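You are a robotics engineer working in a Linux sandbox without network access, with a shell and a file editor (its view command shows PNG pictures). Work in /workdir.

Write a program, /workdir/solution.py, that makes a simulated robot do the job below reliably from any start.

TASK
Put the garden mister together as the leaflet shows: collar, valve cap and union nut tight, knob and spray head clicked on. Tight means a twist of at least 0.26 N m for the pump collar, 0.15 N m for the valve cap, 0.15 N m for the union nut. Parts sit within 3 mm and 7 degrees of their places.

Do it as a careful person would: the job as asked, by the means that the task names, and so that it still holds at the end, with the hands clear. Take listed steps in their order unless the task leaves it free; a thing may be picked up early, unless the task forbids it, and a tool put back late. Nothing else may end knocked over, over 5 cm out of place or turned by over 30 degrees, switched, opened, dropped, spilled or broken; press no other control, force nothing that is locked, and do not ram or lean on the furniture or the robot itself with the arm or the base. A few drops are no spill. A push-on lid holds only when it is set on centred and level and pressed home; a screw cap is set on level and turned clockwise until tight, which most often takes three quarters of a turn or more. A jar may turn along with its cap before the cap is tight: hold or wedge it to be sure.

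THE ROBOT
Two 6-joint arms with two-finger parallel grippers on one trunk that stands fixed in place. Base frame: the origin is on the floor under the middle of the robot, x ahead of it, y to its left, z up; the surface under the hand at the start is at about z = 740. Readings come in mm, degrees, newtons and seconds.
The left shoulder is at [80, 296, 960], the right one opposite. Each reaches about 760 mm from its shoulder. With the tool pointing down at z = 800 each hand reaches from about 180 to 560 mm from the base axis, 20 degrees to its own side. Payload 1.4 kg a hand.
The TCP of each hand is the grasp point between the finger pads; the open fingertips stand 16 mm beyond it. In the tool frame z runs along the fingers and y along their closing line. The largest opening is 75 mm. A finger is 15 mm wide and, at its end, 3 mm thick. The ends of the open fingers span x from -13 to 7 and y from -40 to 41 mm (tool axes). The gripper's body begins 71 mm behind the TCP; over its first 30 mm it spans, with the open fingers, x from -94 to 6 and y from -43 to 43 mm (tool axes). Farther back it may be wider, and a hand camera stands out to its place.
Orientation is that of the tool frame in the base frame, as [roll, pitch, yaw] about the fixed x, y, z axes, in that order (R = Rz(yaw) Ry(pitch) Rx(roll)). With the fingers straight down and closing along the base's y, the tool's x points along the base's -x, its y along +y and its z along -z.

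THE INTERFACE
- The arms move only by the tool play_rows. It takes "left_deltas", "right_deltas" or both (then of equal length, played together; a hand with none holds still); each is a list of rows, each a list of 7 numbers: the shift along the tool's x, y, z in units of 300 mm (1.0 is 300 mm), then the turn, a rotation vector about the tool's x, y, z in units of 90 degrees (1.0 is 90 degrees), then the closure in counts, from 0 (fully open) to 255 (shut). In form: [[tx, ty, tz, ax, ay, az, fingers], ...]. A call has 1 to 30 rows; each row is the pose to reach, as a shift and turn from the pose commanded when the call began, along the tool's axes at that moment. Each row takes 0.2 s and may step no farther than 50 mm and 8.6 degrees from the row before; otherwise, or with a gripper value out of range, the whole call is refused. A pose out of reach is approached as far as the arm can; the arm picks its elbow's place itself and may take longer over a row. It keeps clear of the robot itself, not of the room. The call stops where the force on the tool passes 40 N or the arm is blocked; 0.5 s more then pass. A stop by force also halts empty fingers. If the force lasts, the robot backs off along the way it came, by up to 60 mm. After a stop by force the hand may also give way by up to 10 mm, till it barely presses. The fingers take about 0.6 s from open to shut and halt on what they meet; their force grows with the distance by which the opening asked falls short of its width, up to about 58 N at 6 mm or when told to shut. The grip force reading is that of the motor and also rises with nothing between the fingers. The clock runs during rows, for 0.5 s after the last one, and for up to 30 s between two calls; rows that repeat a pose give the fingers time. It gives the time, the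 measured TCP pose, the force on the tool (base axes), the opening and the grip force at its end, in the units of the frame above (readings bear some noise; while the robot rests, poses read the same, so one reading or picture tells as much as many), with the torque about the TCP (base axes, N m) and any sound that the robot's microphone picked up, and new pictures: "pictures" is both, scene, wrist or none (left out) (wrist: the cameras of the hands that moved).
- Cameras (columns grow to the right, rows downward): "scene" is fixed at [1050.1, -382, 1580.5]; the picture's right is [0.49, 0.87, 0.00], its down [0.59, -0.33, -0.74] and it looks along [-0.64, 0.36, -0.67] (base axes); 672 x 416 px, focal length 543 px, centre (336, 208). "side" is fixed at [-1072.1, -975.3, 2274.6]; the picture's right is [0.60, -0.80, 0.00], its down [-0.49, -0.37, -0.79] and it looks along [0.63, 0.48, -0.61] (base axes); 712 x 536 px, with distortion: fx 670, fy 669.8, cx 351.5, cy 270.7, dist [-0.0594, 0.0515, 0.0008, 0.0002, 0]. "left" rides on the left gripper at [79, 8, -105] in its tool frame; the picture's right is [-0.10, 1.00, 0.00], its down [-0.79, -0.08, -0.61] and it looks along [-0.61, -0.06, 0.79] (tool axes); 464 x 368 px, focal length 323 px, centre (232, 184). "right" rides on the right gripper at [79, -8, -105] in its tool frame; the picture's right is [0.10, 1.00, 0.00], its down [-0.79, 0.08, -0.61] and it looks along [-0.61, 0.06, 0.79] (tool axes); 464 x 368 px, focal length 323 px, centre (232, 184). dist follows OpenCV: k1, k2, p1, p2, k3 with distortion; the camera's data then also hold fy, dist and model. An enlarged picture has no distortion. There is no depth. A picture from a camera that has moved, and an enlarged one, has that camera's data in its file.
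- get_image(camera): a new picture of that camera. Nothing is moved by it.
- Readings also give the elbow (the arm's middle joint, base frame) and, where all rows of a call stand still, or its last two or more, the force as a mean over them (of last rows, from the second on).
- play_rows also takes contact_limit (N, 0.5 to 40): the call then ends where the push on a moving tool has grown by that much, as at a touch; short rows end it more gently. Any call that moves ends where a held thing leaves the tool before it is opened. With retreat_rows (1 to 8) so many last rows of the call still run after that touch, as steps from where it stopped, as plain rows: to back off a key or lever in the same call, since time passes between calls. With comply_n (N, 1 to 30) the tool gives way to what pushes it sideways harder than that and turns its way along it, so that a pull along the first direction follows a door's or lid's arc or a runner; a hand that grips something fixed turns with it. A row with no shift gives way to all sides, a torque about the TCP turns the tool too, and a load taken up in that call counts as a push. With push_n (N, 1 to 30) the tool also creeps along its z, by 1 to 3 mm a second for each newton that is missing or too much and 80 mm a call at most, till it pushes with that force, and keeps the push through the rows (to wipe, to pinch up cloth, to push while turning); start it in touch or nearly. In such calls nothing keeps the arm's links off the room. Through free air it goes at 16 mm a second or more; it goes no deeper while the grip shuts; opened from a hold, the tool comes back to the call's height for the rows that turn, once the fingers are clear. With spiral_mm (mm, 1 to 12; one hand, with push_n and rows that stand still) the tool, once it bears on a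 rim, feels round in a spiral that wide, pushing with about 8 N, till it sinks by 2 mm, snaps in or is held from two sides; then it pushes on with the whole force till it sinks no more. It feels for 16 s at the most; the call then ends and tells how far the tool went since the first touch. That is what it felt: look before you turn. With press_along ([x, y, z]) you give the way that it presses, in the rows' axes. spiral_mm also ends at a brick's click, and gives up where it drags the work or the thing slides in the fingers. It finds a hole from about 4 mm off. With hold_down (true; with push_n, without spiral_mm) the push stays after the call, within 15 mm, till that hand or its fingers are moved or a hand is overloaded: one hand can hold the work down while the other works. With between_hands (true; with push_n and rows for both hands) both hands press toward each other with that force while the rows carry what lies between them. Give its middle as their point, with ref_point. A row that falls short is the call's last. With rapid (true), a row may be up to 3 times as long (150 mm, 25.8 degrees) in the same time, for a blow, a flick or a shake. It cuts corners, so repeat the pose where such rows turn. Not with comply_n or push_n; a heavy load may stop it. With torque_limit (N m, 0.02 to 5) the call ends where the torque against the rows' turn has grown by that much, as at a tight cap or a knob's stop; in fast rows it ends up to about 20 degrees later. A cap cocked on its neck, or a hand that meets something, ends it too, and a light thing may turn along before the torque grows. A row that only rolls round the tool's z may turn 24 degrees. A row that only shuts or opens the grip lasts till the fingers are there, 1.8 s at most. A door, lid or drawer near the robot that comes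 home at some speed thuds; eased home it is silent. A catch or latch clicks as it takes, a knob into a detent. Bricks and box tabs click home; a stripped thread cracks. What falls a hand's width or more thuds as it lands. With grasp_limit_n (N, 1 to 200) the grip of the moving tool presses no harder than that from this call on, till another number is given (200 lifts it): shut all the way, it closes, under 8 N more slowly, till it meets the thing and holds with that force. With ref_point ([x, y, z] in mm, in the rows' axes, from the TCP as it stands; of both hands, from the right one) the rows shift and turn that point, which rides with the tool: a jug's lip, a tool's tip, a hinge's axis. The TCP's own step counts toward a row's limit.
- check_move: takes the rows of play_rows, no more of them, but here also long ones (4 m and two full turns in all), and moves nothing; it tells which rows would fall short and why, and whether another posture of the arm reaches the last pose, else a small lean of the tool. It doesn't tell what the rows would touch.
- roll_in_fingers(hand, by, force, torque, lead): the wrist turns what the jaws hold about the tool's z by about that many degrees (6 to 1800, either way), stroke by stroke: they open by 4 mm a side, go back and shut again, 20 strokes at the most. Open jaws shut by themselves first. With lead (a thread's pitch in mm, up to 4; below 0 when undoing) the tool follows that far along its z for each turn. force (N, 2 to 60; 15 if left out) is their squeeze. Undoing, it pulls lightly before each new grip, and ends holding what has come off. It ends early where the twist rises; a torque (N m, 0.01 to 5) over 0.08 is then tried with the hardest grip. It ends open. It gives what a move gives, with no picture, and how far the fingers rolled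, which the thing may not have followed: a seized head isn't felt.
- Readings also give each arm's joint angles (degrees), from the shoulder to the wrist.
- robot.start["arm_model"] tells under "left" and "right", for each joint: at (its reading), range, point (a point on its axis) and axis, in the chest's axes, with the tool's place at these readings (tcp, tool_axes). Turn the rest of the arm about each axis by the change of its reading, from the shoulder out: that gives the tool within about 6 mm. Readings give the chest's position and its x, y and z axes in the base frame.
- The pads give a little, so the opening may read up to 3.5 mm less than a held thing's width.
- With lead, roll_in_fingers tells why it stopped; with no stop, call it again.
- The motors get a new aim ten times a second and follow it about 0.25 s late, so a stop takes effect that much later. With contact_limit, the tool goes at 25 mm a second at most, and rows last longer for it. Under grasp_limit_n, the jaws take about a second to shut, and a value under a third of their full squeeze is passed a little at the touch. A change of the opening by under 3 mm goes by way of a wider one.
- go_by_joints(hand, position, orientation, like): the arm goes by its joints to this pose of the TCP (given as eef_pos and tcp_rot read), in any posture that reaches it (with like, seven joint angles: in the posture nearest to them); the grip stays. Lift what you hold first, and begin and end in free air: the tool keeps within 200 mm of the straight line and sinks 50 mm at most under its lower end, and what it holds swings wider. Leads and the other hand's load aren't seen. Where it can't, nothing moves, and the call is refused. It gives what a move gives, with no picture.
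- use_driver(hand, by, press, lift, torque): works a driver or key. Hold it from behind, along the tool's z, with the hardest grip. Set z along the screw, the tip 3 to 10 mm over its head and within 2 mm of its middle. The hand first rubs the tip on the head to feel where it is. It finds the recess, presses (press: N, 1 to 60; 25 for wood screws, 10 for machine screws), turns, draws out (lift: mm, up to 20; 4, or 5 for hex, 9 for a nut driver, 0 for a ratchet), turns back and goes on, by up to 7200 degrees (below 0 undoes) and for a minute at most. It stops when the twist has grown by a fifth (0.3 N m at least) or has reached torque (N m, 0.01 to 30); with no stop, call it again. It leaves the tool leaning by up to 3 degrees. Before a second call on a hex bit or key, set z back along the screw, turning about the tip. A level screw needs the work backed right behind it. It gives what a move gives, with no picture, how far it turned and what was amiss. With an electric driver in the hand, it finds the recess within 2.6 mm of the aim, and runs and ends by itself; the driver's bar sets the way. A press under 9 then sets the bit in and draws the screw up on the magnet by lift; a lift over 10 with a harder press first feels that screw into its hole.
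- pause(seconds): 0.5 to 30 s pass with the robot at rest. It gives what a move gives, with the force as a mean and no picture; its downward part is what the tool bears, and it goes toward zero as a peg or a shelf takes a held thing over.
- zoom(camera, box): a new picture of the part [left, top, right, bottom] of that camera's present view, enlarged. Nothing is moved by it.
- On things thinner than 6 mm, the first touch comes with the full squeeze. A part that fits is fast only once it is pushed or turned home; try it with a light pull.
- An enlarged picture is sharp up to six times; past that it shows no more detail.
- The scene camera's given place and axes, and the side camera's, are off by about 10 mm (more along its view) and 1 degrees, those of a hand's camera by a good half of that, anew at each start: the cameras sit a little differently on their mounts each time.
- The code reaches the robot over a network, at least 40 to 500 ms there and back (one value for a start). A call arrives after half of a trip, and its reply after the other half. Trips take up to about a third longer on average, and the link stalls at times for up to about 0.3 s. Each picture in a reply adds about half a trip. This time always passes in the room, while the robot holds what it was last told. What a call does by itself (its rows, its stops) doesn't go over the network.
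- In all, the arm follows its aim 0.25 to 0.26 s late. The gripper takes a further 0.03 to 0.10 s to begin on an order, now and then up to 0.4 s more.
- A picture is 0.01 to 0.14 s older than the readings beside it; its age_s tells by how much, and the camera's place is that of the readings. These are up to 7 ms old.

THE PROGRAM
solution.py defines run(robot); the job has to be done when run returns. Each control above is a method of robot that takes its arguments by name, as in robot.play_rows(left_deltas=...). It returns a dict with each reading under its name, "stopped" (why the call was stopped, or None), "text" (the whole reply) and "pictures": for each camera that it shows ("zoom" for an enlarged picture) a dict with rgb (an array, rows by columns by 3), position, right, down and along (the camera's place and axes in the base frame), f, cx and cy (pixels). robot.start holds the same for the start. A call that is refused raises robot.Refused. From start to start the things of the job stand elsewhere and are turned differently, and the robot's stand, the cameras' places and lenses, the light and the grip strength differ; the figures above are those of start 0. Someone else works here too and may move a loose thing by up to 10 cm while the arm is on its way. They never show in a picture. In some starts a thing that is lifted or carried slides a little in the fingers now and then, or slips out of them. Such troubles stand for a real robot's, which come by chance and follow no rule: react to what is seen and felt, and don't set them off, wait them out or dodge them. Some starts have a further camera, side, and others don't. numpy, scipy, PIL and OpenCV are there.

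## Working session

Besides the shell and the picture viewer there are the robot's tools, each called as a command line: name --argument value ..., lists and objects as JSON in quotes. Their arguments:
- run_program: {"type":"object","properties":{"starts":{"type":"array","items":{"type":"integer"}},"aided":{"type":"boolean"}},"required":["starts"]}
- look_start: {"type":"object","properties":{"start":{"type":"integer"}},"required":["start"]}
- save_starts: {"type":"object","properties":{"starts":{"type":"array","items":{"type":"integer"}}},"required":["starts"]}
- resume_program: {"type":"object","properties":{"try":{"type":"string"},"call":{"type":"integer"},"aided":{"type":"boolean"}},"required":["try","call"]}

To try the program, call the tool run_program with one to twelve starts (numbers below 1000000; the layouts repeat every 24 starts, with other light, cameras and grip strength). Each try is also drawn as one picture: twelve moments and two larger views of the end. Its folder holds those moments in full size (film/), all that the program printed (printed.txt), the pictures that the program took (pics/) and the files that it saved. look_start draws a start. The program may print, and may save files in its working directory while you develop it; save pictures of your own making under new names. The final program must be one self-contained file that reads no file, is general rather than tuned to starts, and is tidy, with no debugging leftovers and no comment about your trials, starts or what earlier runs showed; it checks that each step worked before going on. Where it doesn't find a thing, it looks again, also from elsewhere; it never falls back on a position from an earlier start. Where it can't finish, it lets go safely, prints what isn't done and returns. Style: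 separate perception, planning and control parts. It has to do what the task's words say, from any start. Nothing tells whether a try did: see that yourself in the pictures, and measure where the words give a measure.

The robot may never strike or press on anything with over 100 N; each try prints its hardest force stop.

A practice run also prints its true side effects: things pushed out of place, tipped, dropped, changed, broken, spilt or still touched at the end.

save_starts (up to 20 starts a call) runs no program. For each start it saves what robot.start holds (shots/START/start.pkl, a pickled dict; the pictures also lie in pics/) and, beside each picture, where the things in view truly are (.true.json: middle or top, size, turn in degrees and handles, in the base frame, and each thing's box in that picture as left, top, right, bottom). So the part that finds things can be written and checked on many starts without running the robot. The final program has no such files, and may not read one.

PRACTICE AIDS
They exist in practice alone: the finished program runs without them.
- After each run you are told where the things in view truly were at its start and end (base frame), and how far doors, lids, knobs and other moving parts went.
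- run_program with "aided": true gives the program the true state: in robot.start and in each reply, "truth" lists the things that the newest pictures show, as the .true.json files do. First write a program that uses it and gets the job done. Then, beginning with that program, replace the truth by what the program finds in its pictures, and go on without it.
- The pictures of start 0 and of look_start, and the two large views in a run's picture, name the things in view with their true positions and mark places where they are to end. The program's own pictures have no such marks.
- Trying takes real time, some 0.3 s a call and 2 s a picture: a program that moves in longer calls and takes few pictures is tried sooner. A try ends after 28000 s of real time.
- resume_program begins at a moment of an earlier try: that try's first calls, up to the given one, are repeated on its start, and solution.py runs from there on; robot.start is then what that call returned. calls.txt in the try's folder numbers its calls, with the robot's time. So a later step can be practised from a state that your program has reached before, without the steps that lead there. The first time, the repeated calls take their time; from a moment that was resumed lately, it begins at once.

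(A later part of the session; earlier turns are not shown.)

```bash
cd /workdir; wc -l src/*.py; cat src/l_look.py
```

```text
   135 src/a_geometry.py
   306 src/b_parts.py
   144 src/c_arm.py
   269 src/d_vision.py
   173 src/e_detect.py
   342 src/f_scene.py
   158 src/g_room.py
   162 src/h_grasp.py
   233 src/i_carry.py
   190 src/k_control.py
   263 src/l_look.py
   222 src/m_skills.py
   163 src/n_screw.py
   143 src/p_job.py
  2903 total
# ======================================================================================
# Control: moving about and looking for things
# ======================================================================================

# Stances (azimuth, reach, height, turn) from which the two hand cameras cover the table between them.
SURVEY = ((30, 200, 960, -30), (30, 260, 1000, -55), (15, 380, 960, -30), (0, 440, 1000, -30), (0, 320, 960, -55),
          (0, 380, 960, 80), (15, 440, 1000, 0))
FURTHER_VIEWS = ((-15, 440, 960, -55), (45, 320, 1000, -80), (0, 200, 1000, 30), (0, 440, 1000, 0), (-30, 330, 1000, -20),
                 (0, 210, 950, -60), (35, 330, 960, 20))


class Mover:
    """Takes the arms from place to place along planned routes."""

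    def __init__(self, link, scene):
        self.link, self.scene = link, scene
        self.loads = dict.fromkeys(HANDS)
        self.on_tank = None  # the hand that holds the tank

    def cloud(self, hand, joints=None):
        """Points all over an arm and what it holds."""
        arm, load, joints = self.scene.arms[hand], self.loads[hand], self.link.joints(hand) if joints is None else joints
        held = [apply(arm.tool(joints) @ load.grip, load.kind.cloud[::4])] if load else []
        return np.concatenate([arm_cloud(arm, joints, self.link.opening(hand))] + held)

    def room(self, hand, without=()):
        return Room(self.scene, without, self.cloud(other(hand)))

    def travel(self, hand, goal):
        """Goes to joint angles; the other arm makes way if it has to."""
        if abs(goal - self.link.joints(hand)).max() < 0.7 * DEG:
            return
        load = self.loads[hand] and load_corners(self.loads[hand].kind, self.loads[hand].grip)
        solids = Solids(hand, max(self.link.opening(hand), self.link.wanted_opening(hand)), load)
        if not self.loads[other(hand)] and self.on_tank != other(hand) and np.any(goal != parked(hand)):
            way = np.linspace(self.link.joints(hand), goal, 8)
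            if (self.room(hand).clearance(solids, way) < Room(self.scene).clearance(solids, way)).any():
                self.park(other(hand))
        start = self.link.joints(hand)
        route = plan_route(self.room(hand), solids, start, goal, load is not None)
        if not self.link.swing({hand: route}):
            if self.link.crowded:
                self.turn_back(hand, np.array([start, *route]))
            raise Trouble(f"the {hand} arm was stopped on its way")
        self.link.aims[hand] = self.link.joints(hand)

    def turn_back(self, hand, stops):
        """Returns from somewhere on a route to its start."""
        away = np.linalg.norm(stops - self.link.joints(hand), axis=1)
        leg = (away[:-1] + away[1:] - np.linalg.norm(np.diff(stops, axis=0), axis=1)).argmin()
        self.link.swing({hand: stops[leg::-1]})

    def park(self, hand):
        self.travel(hand, parked(hand))

    def grips(self, hand, width):
        """Whether the shut fingers have something of that width between them."""
        return max(width - 5, 1.5) < self.link.opening(hand) < width + 3

    def let_go(self, hand, opening):
        self.link.let_up(hand)
        self.link.grip(hand, min(opening, FULL_OPENING))
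        self.loads[hand] = None

    def withdraw(self, hand):
        self.link.slide(hand, backed(self.link.aim(hand)))

    def lift(self, hand, height):
        self.link.let_up(hand)
        return self.link.slide(hand, shifted(self.link.aim(hand), height * UP), step=10)


class Observer:
    """Looks for the parts and keeps the scene up to date."""

    def __init__(self, link, scene, mover):
        self.link, self.scene, self.mover = link, scene, mover
        self.followed = []  # hints of fallen parts that were believed; they may be why a search has to be repeated

    def survey(self):
        link, scene, finders = self.link, self.scene, []
        for place in SURVEY:
            if not link.swing({hand: [scene.arms[hand].joints(stance(hand, *place))] for hand in HANDS}):
                raise Trouble("an arm was stopped while looking around")
            for hand in HANDS:
                picture = link.view(hand).picture
                if place is SURVEY[0]:
                    views = [View(p, hand, None, link.given_mount[hand]) for p in (picture, link.first_pictures[hand])]
                    scene.arms[hand].mount = fit_mount(views, link.opening(hand))
                    link.set_opening(hand, 3)
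                finders.append(Finder(link.as_view(hand, picture)))
        hints = [hint for finder in finders for hint in hints_in(finder, KINDS)]
        calibrate(scene, finders, hints)
        missing = self.confirm(unexplained(hints, Body([(LEAFLET, pose())], scene.leaflet)), KINDS)
        for kind in missing:
            scene.forget(kind)
        scene.solve()
        self.search(missing)
        if TUBE in scene.loose:
            scene.socket_tray = min(scene.trays, key=lambda T: distance(T, scene.loose[TUBE].pose)[0])

    def inspect(self, hand, kind, T, prior):
        """A good sighting of a part near T in an enlarged picture, or None."""
        points = kind.cloud[kind.cloud[:, 2] > TANK_TOP + 1] if kind is TANK else kind.cloud
        view = self.link.closeup(hand, apply(T, points), 4 + 2 * np.sqrt(prior[0, 0]))
        screens = [k.body(U) for k, U in self.scene.poses().items() if k is not kind and (k is TANK or k in self.scene.fitted)]
        screens += [Body(TRAY_RIM, tray) for tray in self.scene.trays]
        seen = view and sight(view, Body(self.scene.mister().pieces, T) if kind is TANK and self.scene.fitted else kind.body(T),
                              prior, [] if kind is TANK else screens)
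        return seen if convincing(seen, kind) else None

    def locate(self, hand, kind, T):
        """The pose of a loose part that should be at T, as this hand's camera has it. If it is not there, it counts as lost."""
        for doubt in (3.5, 9):
            prior = resting_prior(kind, T, doubt)
            if seen := self.inspect(hand, kind, T, prior):
                found = fuse(T, prior, [seen])[0]
                if distance(T, found)[0] < 12:
                    self.scene.note(kind, seen)
                return levelled(found, T, kind.centre) if stands(T) else found
        self.scene.lose(kind, T[:3, 3] if stands(T) else self.scene.lost_at)
        raise Trouble(f"the {kind.name} is not where it was")

    def check_load(self, hand):
        """Measures how a held part lies in the fingers, in which it may have slid."""
        load, tool = self.mover.loads[hand], self.link.tool(hand)
        T, found = tool @ load.grip, []
        view = self.link.closeup(hand, apply(T, load.kind.cloud), 10)
        lever = carry(apply(tool, PINCH), T[:3, 3]) @ np.kron(np.eye(2), tool[:3, :3])
        for doubts, handicap in ((GRIP_DOUBT, 0), (SLIDE_DOUBT, 0.08)):
            prior = lever @ np.diag(np.square(doubts)) @ lever.T
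            seen = view and sight(view, load.kind.body(T), prior)
            if convincing(seen, load.kind):
                found.append((seen.quality - handicap, fuse(T, prior, [seen])[0], handicap > 0))
        _, T, slid = max(found, key=lambda f: f[0], default=(0, T, True))
        load.grip, load.slid = invert(tool) @ T, load.slid or slid
        return load

    def face(self, hand, port):
        """Brings a free hand's camera to where it sees the top of a port. Returns whether there is such a place."""
        ring = apply(self.scene.tank, self.scene.top_ring(port))
        if not self.mover.loads[other(hand)]:
            self.mover.park(other(hand))
        joints = plan_viewpoint(self.mover.room(hand), hand, ring.mean(0), [ring], [self.scene.mister()])
        if joints is not None:
            self.link.set_opening(hand, 3)
            self.mover.travel(hand, joints)
        return joints is not None

    def find_tank(self):
        for hand in HANDS:
            if not self.mover.loads[hand] and self.face(hand, NECK) and self.follow_tank(hand) is not None:
                return
        self.search([TANK], self.scene.tank[:3, 3])

    def follow_tank(self, hand):
        """Finds the mister, ever farther from its last place. Returns its pose as this hand's camera has it, or None."""
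        close = spread(4, 0.4 * DEG, 1.5, 3 * DEG)
        for prior in (close, spread(8, 0.4 * DEG, 1.5, 10 * DEG), spread(35, 0.4 * DEG, 1.5, 5 * DEG)):
            seen = self.inspect(hand, TANK, self.scene.tank, prior)
            T = seen and fuse(self.scene.tank, prior, [seen])[0]
            if seen and prior is not close:
                seen = self.inspect(hand, TANK, T, close)
                T = seen and fuse(T, close, [seen])[0]
            if seen:
                self.scene.place(TANK, pose([*apply(T, 135 * UP)[:2], TABLE_Z], T[:3, :3]))
                return T
        return None

    def spring_is_around_pin(self, hand, tank):
        """Whether the red pin shows above the spring and is hidden lower down."""
        points = apply(tank, [VALVE, 0, 0] + np.outer(np.r_[133:138:0.25, 147:150:0.15], UP))
        view = self.link.closeup(hand, points, 12)
        if not view or not view.shows(points).all():
            return True
        x, y = view.project(points).round().astype(int).T
        low, high = np.array_split(colour_maps(view)[COLOURS.index("red"), y, x], 2)
        return low.mean() < 0.85 and high.mean() > 0.6

    def find_on_mister(self, hand, step, above_seat):
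        """The pose on the tank of a part that should be about so far above its seat, or None if it does not show there."""
        tank = self.follow_tank(hand)
        if tank is None:
            return None
        kind, T, prior = step.kind, tank @ step.place(above_seat), spread(0.9, 0.7 * DEG, 3, 6 * DEG if step.kind.marks else 1e-3)
        if kind is SPRING and not self.spring_is_around_pin(hand, tank):
            T, prior = tank @ step.place(11), spread(4, 3 * DEG, 2, 1e-3)
        rest = Body(self.scene.mister(without=kind).pieces, tank)
        points = apply(T, kind.cloud)
        view = self.link.closeup(hand, points[points[:, 2] > TABLE_Z + TANK_TOP + 10], 8)
        seen = view and sight(view, kind.body(T), prior, [rest])
        return invert(tank) @ fuse(T, prior, [seen])[0] if seen and seen.quality > 0.39 else None

    def seats(self, hand, step, above_seat):
        """Yields the poses in which a part shows on the mister: to a hand from where it is, then from new places."""
        for looker, from_here in ((hand, True), (other(hand), False), (hand, False)):
            if from_here or self.face(looker, step.port):
                seat = self.find_on_mister(looker, step, above_seat)
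                if seat is not None:
                    yield seat

    def examine(self, hint):
        """The best sighting in a close look at a hint. A tank or a lying part may also be the other way round."""
        kind, lies, found = hint.kind, abs(hint.pose[2, 2]) < 0.95, []
        for turn in (0, np.pi) if kind is TANK or lies else (0,):
            T = turned(hint.pose, turn * UP, hint.middle)
            for T in possible_turns(T) if lies and kind.marks else [T]:
                prior = picture_prior(hint.view, kind, T, 1 * DEG) if stands(T) else resting_prior(kind, T, 4)
                seen = self.inspect(hint.view.hand, kind, T, prior)
                found += [seen] if seen and seen.share > 0.5 and (stands(T) or seen.weak_side > 0.24) else []
        return max(found, key=lambda seen: seen.quality, default=None)

    def confirm(self, hints, kinds):
        """Takes a close look at the likeliest hints and places the parts that bear it. Returns the other kinds."""
        scene, tries = self.scene, dict.fromkeys(kinds, 0)
        for kind, T in scene.poses().items():
            hints = hints if kind in kinds else left_open(hints, kind, T)
        while hints := [hint for hint in hints if tries.get(hint.kind, 9) < 4 and hint.score > 0.33]:
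            best = likeliest(hints, 15)
            kind, rivals = best.kind, [hint for hint in hints if hint.rivals(best)]
            self.mover.travel(best.view.hand, best.view.joints)
            seen = max(filter(None, map(self.examine, rivals)), key=lambda seen: seen.quality, default=None)
            hints = [hint for hint in hints if hint not in rivals]
            tries[kind] += 1
            if seen:
                shift, turn = distance(scene.loose[kind].pose, seen.pose) if kind in scene.loose else (np.inf, 0)
                if shift > 20 or kind.marks and turn > 20 * DEG:
                    scene.forget(kind)
                    scene.place(kind, seen.pose)
                scene.note(kind, seen)
                self.followed += [] if stands(seen.pose) and best.floor < TRAY_RIM_Z else [best]
                hints = left_open(hints, kind, scene.loose[kind].pose)
                del tries[kind]
        return list(tries)

    def search(self, kinds, near=None, fallen=False):
        """Looks for parts from one stance after another, at first only around a place where they may be.

        Returns the kinds that are still missing.
        """
        link, scene = self.link, self.scene
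        stances = [(hand, scene.arms[hand].joints(stance(hand, *place))) for place in FURTHER_VIEWS + SURVEY for hand in HANDS]
        rounds = [(stances, np.zeros(3), np.inf)]
        if near is not None:
            def off_view(hand, joints):
                local = apply(invert(scene.camera(hand, joints)), near)
                return np.linalg.norm(unit(local) - [0, -0.3, 0.95]) + np.linalg.norm(local) / 600
            stances = sorted(stances + [(hand, link.joints(hand)) for hand in HANDS], key=lambda s: off_view(*s))
            rounds = [(stances[:4], near, 125), (stances, near, np.inf)]
        for stances, *region in rounds:
            for hand, joints in stances:
                if kinds and not self.mover.loads[hand]:
                    link.set_opening(hand, 3)
                    self.mover.travel(hand, joints)
                    finder = Finder(link.view(hand))
                    hints = hints_in(finder, kinds, *region, scene.tank if fallen else None)
                    hints += mister_hints(finder, scene, *region) if TANK in kinds else []
                    hints = [hint for hint in hints if not any(map(hint.rivals, self.followed))]
                    kinds = self.confirm(unexplained(hints, Body([(LEAFLET, pose())], scene.leaflet)), kinds)
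        scene.solve()
        return kinds
```

```bash
cd /workdir; cat src/d_vision.py src/e_detect.py
```

```text
# ======================================================================================
# Perception: fitting a model to the edges of a picture
# ======================================================================================
# A small motion of a body is a twist: three shifts, then three turns about its origin.

PICTURE_SIZE = np.array([464, 368])
EDGE_CONTRAST = 0.05


def spread(shift, turn, rise=None, spin=None):
    """A covariance of twists; `rise` and `spin` are along and about the vertical."""
    return np.diag(np.square([shift, shift, shift if rise is None else rise, turn, turn, turn if spin is None else spin]))


def moved(T, twist):
    return pose(T[:3, 3] + twist[:3], rotation(twist[3:]) @ T[:3, :3])


def twist_between(A, B):
    return np.concatenate([B[..., :3, 3] - A[..., :3, 3],
                           rotation_vector(B[..., :3, :3] @ np.swapaxes(A[..., :3, :3], -1, -2))], -1)


def carry(source, goal):
    """The matrix that turns a twist about one point into the same motion as a twist about another."""
    out = np.eye(6)
    out[:3, 3:] = np.cross(np.eye(3), goal - source).T
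    return out


def saturate(contrast, level=EDGE_CONTRAST):
    return contrast ** 2 / (contrast ** 2 + level ** 2)


def camera_pose(picture):
    axes = np.column_stack([picture[k] for k in ("right", "down", "along")])
    return pose(picture["position"], Rotation.from_matrix(axes).as_matrix())


class View:
    """A hand camera's picture, with the camera's best known pose and the bodies that may hide things in it."""

    def __init__(self, picture, hand, joints, camera, screens=()):
        self.hand, self.joints, self.camera, self.screens = hand, joints, camera, list(screens)
        self.f, self.centre = picture["f"], np.array([picture["cx"], picture["cy"]]) - 0.5
        self.picture = picture
        self.image = cv2.GaussianBlur(np.asarray(picture["rgb"], np.float32), (0, 0), 0.7)
        self.size = np.array(self.image.shape[1::-1])

    @property
    def eye(self):
        return self.camera[:3, 3]

    def move_to(self, camera):
        """Corrects the camera's pose; the hands in the picture go along."""
        change = camera @ invert(self.camera)
        self.camera, self.screens = camera, [Body(body.pieces, change @ body.pose) for body in self.screens]

    def local(self, points):
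        return (points - self.eye) @ self.camera[:3, :3]

    def project(self, points):
        local = self.local(points)
        return self.centre + self.f * local[..., :2] / np.maximum(local[..., 2:], 1.0)

    def rays(self, pixels):
        flat = (pixels - self.centre) / self.f
        return np.concatenate([flat, np.ones_like(flat[..., :1])], -1) @ self.camera[:3, :3].T

    def frames(self, pixels, margin=3):
        return ((pixels > margin) & (pixels < self.size - 1 - margin)).all(-1)

    def shows(self, points, screens=()):
        seen = self.frames(self.project(points))
        for body in [*self.screens, *screens]:
            if seen.any():
                seen[seen] = ~body.blocks(self.eye, points[seen])
        return seen

    def pixel_motion(self, points, origin):
        """How the pixels of points move with a twist about the origin: (n, 2, 6)."""
        local, axes = self.local(points), self.camera[:3, :3].T
        shift = self.f / local[:, 2, None, None] * (axes[:2] - (local[:, :2] / local[:, 2:])[:, :, None] * axes[2])
        return np.concatenate([shift, np.cross((points - origin)[:, None], shift)], -1)

    def edges_across(self, pixels, normals, reach, count=4):
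        """The offsets and strengths of the strongest edges along each normal."""
        steps = np.arange(-int(reach) - 2, int(reach) + 3.0)
        lines = pixels[:, None] + steps[:, None] * normals[:, None]
        along = normals[:, None, ::-1] * [1, -1]
        values = np.mean([cv2.remap(self.image, (lines + k * along).astype(np.float32), None, cv2.INTER_LINEAR,
                                    borderMode=cv2.BORDER_REPLICATE) for k in (-1.5, 0, 1.5)], 0)
        change = (values[:, 2:] - values[:, :-2]) / 2
        slope = np.linalg.norm(change, axis=-1)
        before, here, after = slope[:, :-2], slope[:, 1:-1], slope[:, 2:]
        peak = (here > before) & (here >= after)
        offsets = steps[2:-2] + peak * 0.5 * (before - after) / np.minimum(before - 2 * here + after, -1e-6)
        strengths = peak * saturate(np.linalg.norm(change / (values[:, 1:-1] + 25), axis=-1)[:, 1:-1])
        best = np.argsort(-strengths, 1)[:, :count]
        return np.take_along_axis(offsets, best, 1), np.take_along_axis(strengths, best, 1)

    @cached_property
    def edge_maps(self):
        """For eight directions of the normal: how much of an edge there is at each pixel."""
        gx, gy = (cv2.Sobel(self.image, cv2.CV_32F, *order) / 8 / (self.image + 25) for order in ((1, 0), (0, 1)))
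        xx, xy, yy = (gx * gx).sum(-1), (gx * gy).sum(-1), (gy * gy).sum(-1)
        maps = []
        for angle in np.arange(8) * np.pi / 8:
            c, s = float(np.cos(angle)), float(np.sin(angle))
            across = c * c * xx + 2 * c * s * xy + s * s * yy
            maps.append(across / (across + 4 * (xx + yy - across) + EDGE_CONTRAST ** 2))
        return maps

    def widened_edge_maps(self, width):
        kernel = np.ones((int(width) | 1,) * 2, np.uint8)
        return np.stack([cv2.GaussianBlur(cv2.dilate(m, kernel), (0, 0), 0.35 * width) for m in self.edge_maps])


def direction_bins(tangents):
    return np.round(np.arctan2(tangents[..., 0], -tangents[..., 1]) / (np.pi / 8)).astype(int) % 8


@dataclass
class Sighting:
    """A body's fitted pose, and what the picture alone says about twists from there."""

    view: View
    pose: np.ndarray
    information: np.ndarray
    pull: np.ndarray
    quality: float
    share: float
    points: np.ndarray
    matches: np.ndarray

    def measurement(self, origin, size_doubt):
        """The twist that the picture alone suggests, and its covariance if the body's size is unsure by some share."""
        covariance, ray = invert(self.information + invert(spread(100, 1))), origin - self.view.eye
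        return covariance @ self.pull, covariance + block_diag(np.outer(ray, ray) * size_doubt ** 2, 0, 0, 0)

    @property
    def weak_side(self):
        """How well the outline is matched in the three worst of eight directions from its middle."""
        pixels = self.view.project(self.points)
        pixels -= (pixels.min(0) + pixels.max(0)) / 2
        spans, axes = np.linalg.eigh(np.cov(pixels.T))
        sectors = np.round(bearing(pixels @ axes / np.sqrt(spans + 1)) / (np.pi / 4)) % 8
        return np.mean(sorted(self.matches[sectors == sector].mean() for sector in np.unique(sectors))[:3])


def visible_outline(view, body, screens, spacing):
    depth = max(view.local(body.pose[:3, 3])[2], 80)
    points, tangents = body.outline(view.eye, spacing * depth / view.f)
    seen = view.shows(points, screens)
    motion = view.pixel_motion(points[seen], body.pose[:3, 3])
    tangents = unit(np.einsum("nij,nj->ni", motion[..., :3], tangents[seen]) + 1e-9)
    return points[seen], tangents, motion, seen.mean()


def exposure(view, body, screens):
    """Of a body's outline within the picture, the share that is not hidden."""
    points = body.outline(view.eye, 4 * max(view.local(body.pose[:3, 3])[2], 80) / view.f)[0]
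    return view.shows(points, screens).sum() / max(view.frames(view.project(points)).sum(), 60)


def coarse_twists(view, body, prior, screens, count=3):
    """The best few twists on a grid over the ways in which the prior lets the outline move most."""
    points, tangents, motion, _ = visible_outline(view, body, screens, 6)
    if len(points) < 12:
        return [], 0
    keep = np.linspace(0, len(points) - 1, min(len(points), 120)).astype(int)
    points, tangents, motion = points[keep], tangents[keep], motion[keep]
    root = np.linalg.cholesky(prior)
    across = np.einsum("ni,nij->nj", tangents[:, ::-1] * [1, -1], motion) @ root
    _, sizes, modes = np.linalg.svd(across / np.sqrt(len(points)), full_matrices=False)
    step = 1.5
    while np.prod(2 * np.floor(3 * sizes / step) + 1) > 12000:
        step *= 1.2
    axes = [np.arange(-np.floor(3 * s / step), np.floor(3 * s / step) + 1) * step / max(s, 1e-6) for s in sizes]
    grid = np.stack(np.meshgrid(*axes), -1).reshape(-1, 6)
    grid = grid[(grid ** 2).sum(1) < 13]
    twists = grid @ modes @ root.T
    origin = body.pose[:3, 3]
    places = view.project(apply(pose(origin + twists[:, :3], rotation(twists[:, 3:])), points - origin))
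    places = np.clip(places + 0.5, 0, view.size - 1).astype(int)
    scores = view.widened_edge_maps(1.6 * step)[direction_bins(tangents), places[..., 1], places[..., 0]].mean(1)
    scores -= 0.005 * (grid ** 2).sum(1)
    found = []
    while len(found) < count and scores.max() > 0:
        best = scores.argmax()
        found.append(twists[best])
        scores[np.linalg.norm((grid - grid[best]) * sizes, axis=1) < 2.1 * step] = 0
    return found, step


def refine(view, body, prior, screens, twist, blur):
    """Draws the outline onto the edges near it, with ever less tolerance."""
    stiffness, finest = invert(prior), max(0.8, body.ragged * 0.18 * view.f / np.linalg.norm(body.pose[:3, 3] - view.eye))
    for tolerance in np.geomspace(max(blur, 1.5, finest), finest, 5):
        T = moved(body.pose, twist)
        points, tangents, motion, share = visible_outline(view, Body(body.pieces, T), screens, 4)
        if len(points) < 15:
            return None
        normals = tangents[:, ::-1] * [1, -1]
        offsets, strengths = view.edges_across(view.project(points), normals, 3 * tolerance + 1)
        J, change = np.einsum("ni,nij->nj", normals, motion), np.zeros(6)
        for _ in range(3):
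            match = strengths * np.exp(-0.5 * ((offsets - (J @ change)[:, None]) / tolerance) ** 2)
            weights = match / (match.sum(1, keepdims=True) + 0.3) / tolerance ** 2 / max(3, len(J) / 40)
            information, pull = (J.T * weights.sum(1)) @ J, J.T @ (weights * offsets).sum(1)
            change = np.linalg.solve(information + stiffness, pull - stiffness @ twist)
        twist = twist + change
    quality = match.max(1).mean() - 0.004 * twist @ stiffness @ twist
    return Sighting(view, moved(body.pose, twist), information, pull - information @ change, quality, share, points, match.max(1))


def sight(view, body, prior, screens=()):
    """Finds a body near its expected pose; `prior` is the covariance of its twist from there.

    A ragged outline tells little of how far away the body is, or how it leans.
    """
    twists, step = coarse_twists(view, body, prior, screens)
    found = [refine(view, body, prior, screens, twist, 1.3 * step) for twist in twists]
    seen = max(filter(None, found), key=lambda s: s.quality, default=None)
    if seen and body.ragged:
        twist, covariance = seen.measurement(seen.pose[:3, 3], 0.06)
        seen.information = invert(covariance + spread(0.3, 3 * DEG, 1.0))
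        seen.pull = seen.information @ twist
    return seen


def convincing(seen, kind):
    """Whether a sighting is good. Of the mister, each port in view has to fit, though its black parts show faintly."""
    if not seen or kind is not TANK:
        return bool(seen) and seen.quality > 0.45 * kind.clarity and seen.share > 0.2
    along = apply(invert(seen.pose), seen.points)[:, 0]
    ports = [matches.mean() for port in PORTS if len(matches := seen.matches[abs(along - port) < 33]) > 20]
    return seen.quality > 0.36 and len(ports) > 1 and min(ports) > 0.27


@lru_cache(maxsize=200)
def hand_blocks(hand, opening):
    return [(Block(piece, 0.8), pose()) for piece in hand_pieces(hand, opening)[:-2]]


def hand_body(hand, opening, T):
    return Body(hand_blocks(hand, round(2 * opening) / 2), T)


def fuse(T, prior, sightings):
    """The pose and its covariance, from an expected pose and sightings of it."""
    covariance = invert(invert(prior) + sum(s.information for s in sightings))
    return moved(T, covariance @ sum(s.information @ twist_between(T, s.pose) + s.pull for s in sightings)), covariance


def fit_mount(views, opening):
    """The camera's pose on the hand, from views of the open fingers whose camera is given in the tool frame."""
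    lever = carry(views[0].eye, np.zeros(3))
    prior = lever @ spread(6, 0.5 * DEG) @ lever.T
    edges = [(Wire(finger_points(edge, side, opening)), pose()) for edge in FINGER_EDGES for side in (-1, 1)]
    best = []
    for guess in filter(None, [sight(view, Body(edges, pose()), prior) for view in views]):
        found = [refine(view, Body(edges, guess.pose), spread(1, 0.3 * DEG), (), np.zeros(6), 2) for view in views]
        best = max(best, [s for s in found if s and s.quality > 0.5], key=lambda ss: sum(s.quality for s in ss))
    if len(best) < 2:
        raise Trouble("the fingers do not show in the hand's camera")
    return invert(fuse(pose(), prior, best)[0]) @ views[0].camera


# ======================================================================================
# Perception: finding loose parts
# ======================================================================================

WORK_AREA = np.array([[230, -720], [900, 720]])
COLOURS = ("red", "orange", "brass", "green", "white", "black", "steel")


def foot_level(kind):
    """The tank stands on the table, a loose part either there or in a tray."""
    return TABLE_Z if kind is TANK else (TABLE_Z + TRAY_Z) / 2


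def ramp(value, zero, one):
    return np.clip((value - zero) / (one - zero), 0, 1)


def colour_maps(view):
    """For each colour, how well each pixel fits it."""
    red, green, blue = np.log(view.image + 8).transpose(2, 0, 1)
    warm, cool = red - green, blue - green
    light = np.maximum(np.maximum(red, green), blue)
    around = cv2.medianBlur(np.uint8(light * 45), 61) / np.float32(45)
    neutral = ramp(abs(warm - 0.05), 0.4, 0.2) * ramp(abs(cool + 0.03), 0.4, 0.22)
    glitter = np.sqrt(cv2.GaussianBlur((light - cv2.GaussianBlur(light, (0, 0), 2)) ** 2, (0, 0), 2))
    return np.stack([
        ramp(warm, 0.35, 0.7) * ramp(cool, -0.7, -0.4),
        ramp(cool, -0.45, -0.8) * ramp(warm, -0.05, 0.1),
        ramp(cool - 0.3 * warm, -0.15, -0.55) * ramp(warm, -0.3, -0.1),
        ramp(warm + 1.5 * cool, -0.25, -0.6) * ramp(warm, -0.15, -0.35),
        neutral * ramp(light - around, -0.7, -0.2),
        ramp(light - around, -0.05, -0.45) * ramp(abs(warm), 0.55, 0.3) * ramp(abs(cool), 0.55, 0.3),
        ramp(glitter, 0.04, 0.14) * ramp(warm, 0.5, 0.25) * ramp(cool, -0.5, -0.25)])


@lru_cache(maxsize=None)
def template(kind, elevation_deg):
    """Points on the edges, on the faces and around a part's round shape, as seen from +x at that elevation."""
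    elevation = elevation_deg * DEG
    eye = kind.centre + 350 * np.array([np.cos(elevation), 0, np.sin(elevation)])
    body = Body([(kind.shape, pose())], pose())
    points, tangents = body.outline(eye, 2)
    keep = np.linspace(0, len(points) - 1, 70).astype(int)
    angles = (np.arange(8) + 0.5) * np.pi / 4
    spots = np.concatenate([r * heading(angles) + z * UP for r, z, _ in kind.colours])
    colours = np.repeat([COLOURS.index(c) for _, _, c in kind.colours], len(angles))
    seen = ~body.blocks(eye, spots)
    aside = unit(np.cross(tangents, eye - points))
    around = np.concatenate([points + side * 6 * aside for side in (-1, 1)])
    for shift in (0, 4, -4):
        around = around[~body.blocks(eye, 2 * (around + shift * unit(around - kind.centre)) - eye)]
    around = around[np.linspace(0, len(around) - 1, 24).astype(int)]
    return points[keep], tangents[keep], spots[seen], colours[seen], around


def possible_turns(T):
    """The ways in which a part that is not round can be turned about its axis. A lying one rests on its nozzle."""
    poses = T @ pose(rot=about(2, np.arange(0, 360, 3) * DEG))
    return poses if abs(T[2, 2]) > 0.95 else np.array(
        [min(poses[side * poses[:, 2, 1] > 0], key=lambda U: abs(U[2, 0] + 0.15)) for side in (-1, 1)])


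class Finder:
    """Scores places on the table by how well a part there would explain a picture's edges and colours."""

    def __init__(self, view):
        self.view, self.colours, self.edges = view, colour_maps(view), view.widened_edge_maps(3)
        self.clutter = self.edges.mean(0, keepdims=True)
        coarse = np.stack(np.meshgrid(*(np.arange(3.0, n, 4) for n in view.size)), -1)
        clear = view.shows(view.eye + 260 * view.rays(coarse.reshape(-1, 2))).reshape(coarse.shape[:2])
        self.clear = cv2.resize(np.uint8(clear), tuple(view.size), interpolation=cv2.INTER_NEAREST)

    def mean(self, maps, layers, pixels):
        """Mean of the maps over each row of pixels; what cannot be seen counts for a little less."""
        x, y = np.moveaxis(np.clip(pixels + 0.5, 0, self.view.size - 1).astype(int), -1, 0)
        clear = self.clear[y, x]
        return (maps[layers, y, x] * clear).sum(-1) / np.maximum(clear.sum(-1), 0.8 * clear.shape[-1])

    def facing(self, kind, middles, axis):
        """Poses of a part with its middle at some points, its axis along a direction and its x towards the camera."""
        aside = unit(np.cross(axis, self.view.eye - middles))
        return pose(middles - kind.centre[2] * axis, np.stack(np.broadcast_arrays(np.cross(aside, axis), aside, axis), -1))

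    def score(self, kind, middles, axis):
        view, scores, poses = self.view, np.zeros(len(middles)), self.facing(kind, middles, axis)
        elevations = np.rint(np.arcsin(unit(view.eye - middles) @ axis) / DEG / 8).astype(int) * 8
        for elevation in np.unique(elevations):
            points, tangents, spots, colours, around = template(kind, elevation)
            group = np.flatnonzero(elevations == elevation)
            colour = self.mean(self.colours, colours, view.project(apply(poses[group], spots)))
            group, colour = group[colour > 0.3], colour[colour > 0.3]
            pixels, ahead = (view.project(apply(poses[group], p)) for p in (points, points + tangents))
            edges = self.mean(self.edges, direction_bins(ahead - pixels), pixels)
            pixels = view.project(apply(poses[group], around))
            if kind.colours[0][2] != "white":
                colour -= 0.6 * self.mean(self.colours, colours[0], pixels)
            scores[group] = np.sqrt(np.maximum(colour, 0)) * (edges - 0.5 * self.mean(self.clutter, 0, pixels))
        return scores

    def best_turn(self, kind, T):
        """The pose and score of a part that is not round, turned about its axis so that its extras and marks fit best."""
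        view = self.view
        poses = possible_turns(T)
        spots = np.array([m[:3] for m in kind.marks], float)
        colours = np.array([COLOURS.index(m[3]) for m in kind.marks])
        scores = sum(self.mean(self.colours, c, view.project(apply(poses, spots[colours == c])))
                     for c in np.unique(colours)) / 4
        for i in np.flatnonzero(scores > 0.5 * scores.max()):
            points, tangents = Body(kind.extras, poses[i]).outline(view.eye, 5)
            pixels = view.project(points)
            scores[i] += self.mean(self.edges, direction_bins(view.project(points + tangents) - pixels), pixels)
        return poses[scores.argmax()], scores.max()

    def find(self, kind, near, within, floor=None, count=3, tilt=0.0):
        """The best places as (score, pose) for a part that rests on a floor at some tilt."""
        view, lies = self.view, 0 < tilt < np.pi
        rays = view.rays(np.stack(np.meshgrid(*(np.arange(1.0, n, 2 + lies) for n in view.size)), -1).reshape(-1, 2))
        height = (floor or foot_level(kind)) + kind.clearing(tilt, kind.centre[2])
        depth = (height - view.eye[2]) / np.minimum(rays[:, 2], -1e-3)
        middles = view.eye + depth[:, None] * rays
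        keep = (depth > 60) & (depth < 650) & ((middles[:, :2] > WORK_AREA[0]) & (middles[:, :2] < WORK_AREA[1])).all(1)
        keep &= np.linalg.norm(middles[:, :2] - near[:2], axis=1) < within
        yaws = np.arange(0, 2 * np.pi, 5 / max(kind.centre[2], kind.radius)) if lies else np.zeros(1)
        middles, axes, found = middles[keep], np.sin(tilt) * heading(yaws) + np.cos(tilt) * UP, []
        scores = np.array([self.score(kind, middles, axis) for axis in axes])
        while len(found) < count and (score := scores.max(initial=0)) > 0.2:
            axis, middle = (options[i] for options, i in zip((axes, middles), np.argwhere(scores == score)[0]))
            T = self.facing(kind, middle, axis)
            T, turn_score = self.best_turn(kind, T) if kind.marks else (T, score)
            found.append((np.sqrt(score * turn_score), T))
            scores[:, np.linalg.norm(middles - middle, axis=1) < 2 * kind.radius] = 0
        return sorted(found, key=lambda f: -f[0])


TRAY_SIZE, TRAY_RIM_Z = np.array([330.0, 260.0]), 753.0
TRAY_RIM = [(Block(box(np.array([-length, length]) / 2, (width / 2 - 6, width / 2), (0, TRAY_RIM_Z - TABLE_Z))),
             pose(rot=about(2, i * np.pi / 2))) for i, (length, width) in enumerate([TRAY_SIZE, TRAY_SIZE[::-1]] * 2)]
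LEAFLET_WIDTH = 420.0
LEAFLET = Block([(x, side * LEAFLET_WIDTH / 2, z) for side in (-1, 1) for x, z in ((0, 0), (185, 236), (185, 0))])


def find_furniture(finders, tank):
    """Poses of the two trays and of the leaflet's lower edge, from where the table's blue is covered."""
    cell = 3.0
    x, y = np.meshgrid(np.arange(100, 1000, cell), np.arange(-780, 780, cell), indexing="ij")
    ground = np.stack([x, y, np.full_like(x, 747)], -1)
    blueness = {hand: np.full(x.shape, np.nan) for hand in HANDS}
    for finder in finders:
        view = finder.view
        pixels = view.project(ground).astype(np.float32)
        seen = (cv2.remap(finder.clear, pixels, None, cv2.INTER_NEAREST) > 0) & (unit(view.eye - ground)[..., 2] > 0.45)
        colour = np.log(cv2.remap(view.image, pixels, None, cv2.INTER_LINEAR) + 8)
        blueness[view.hand][seen] = np.fmax(blueness[view.hand], colour[..., 2] - colour[..., 0])[seen]
    covered = np.fmin(*(2 * ramp(b - np.nanpercentile(b[(x > 330) & (abs(y) < 560)], 70), -0.15, -0.4) - 1
                        for b in blueness.values()))
    covered = np.nan_to_num(covered).astype(np.float32)

    def best_place(half_size, allowed, open_back=False):
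        found = []
        offsets = np.stack(np.meshgrid(*[np.arange(-85, 86) * cell] * 2, indexing="ij"), -1)
        for yaw in np.arange(-16, 17) * DEG:
            local = offsets @ about(2, yaw)[:2, :2]
            outside = (abs(local) - half_size).max(-1)
            kernel = -np.sign(outside) * (abs(outside) < 18) * (local[..., 0] < (0 if open_back else np.inf))
            scores = np.where(allowed, cv2.filter2D(covered, -1, np.float32(kernel), borderType=cv2.BORDER_CONSTANT), -1e9)
            found.append((scores.max(), pose([x.flat[scores.argmax()], y.flat[scores.argmax()], TABLE_Z], about(2, yaw))))
        return max(found, key=lambda f: f[0])[1]

    trays = [best_place(TRAY_SIZE / 2, (side * (y - tank[1]) > 150) & (x < 700)) for side in (1, -1)]
    leaflet = best_place([50, LEAFLET_WIDTH / 2], (x > tank[0] + 130) & (abs(y - tank[1]) < 200), open_back=True)
    return trays, leaflet @ pose([-50, 0, 0])
```

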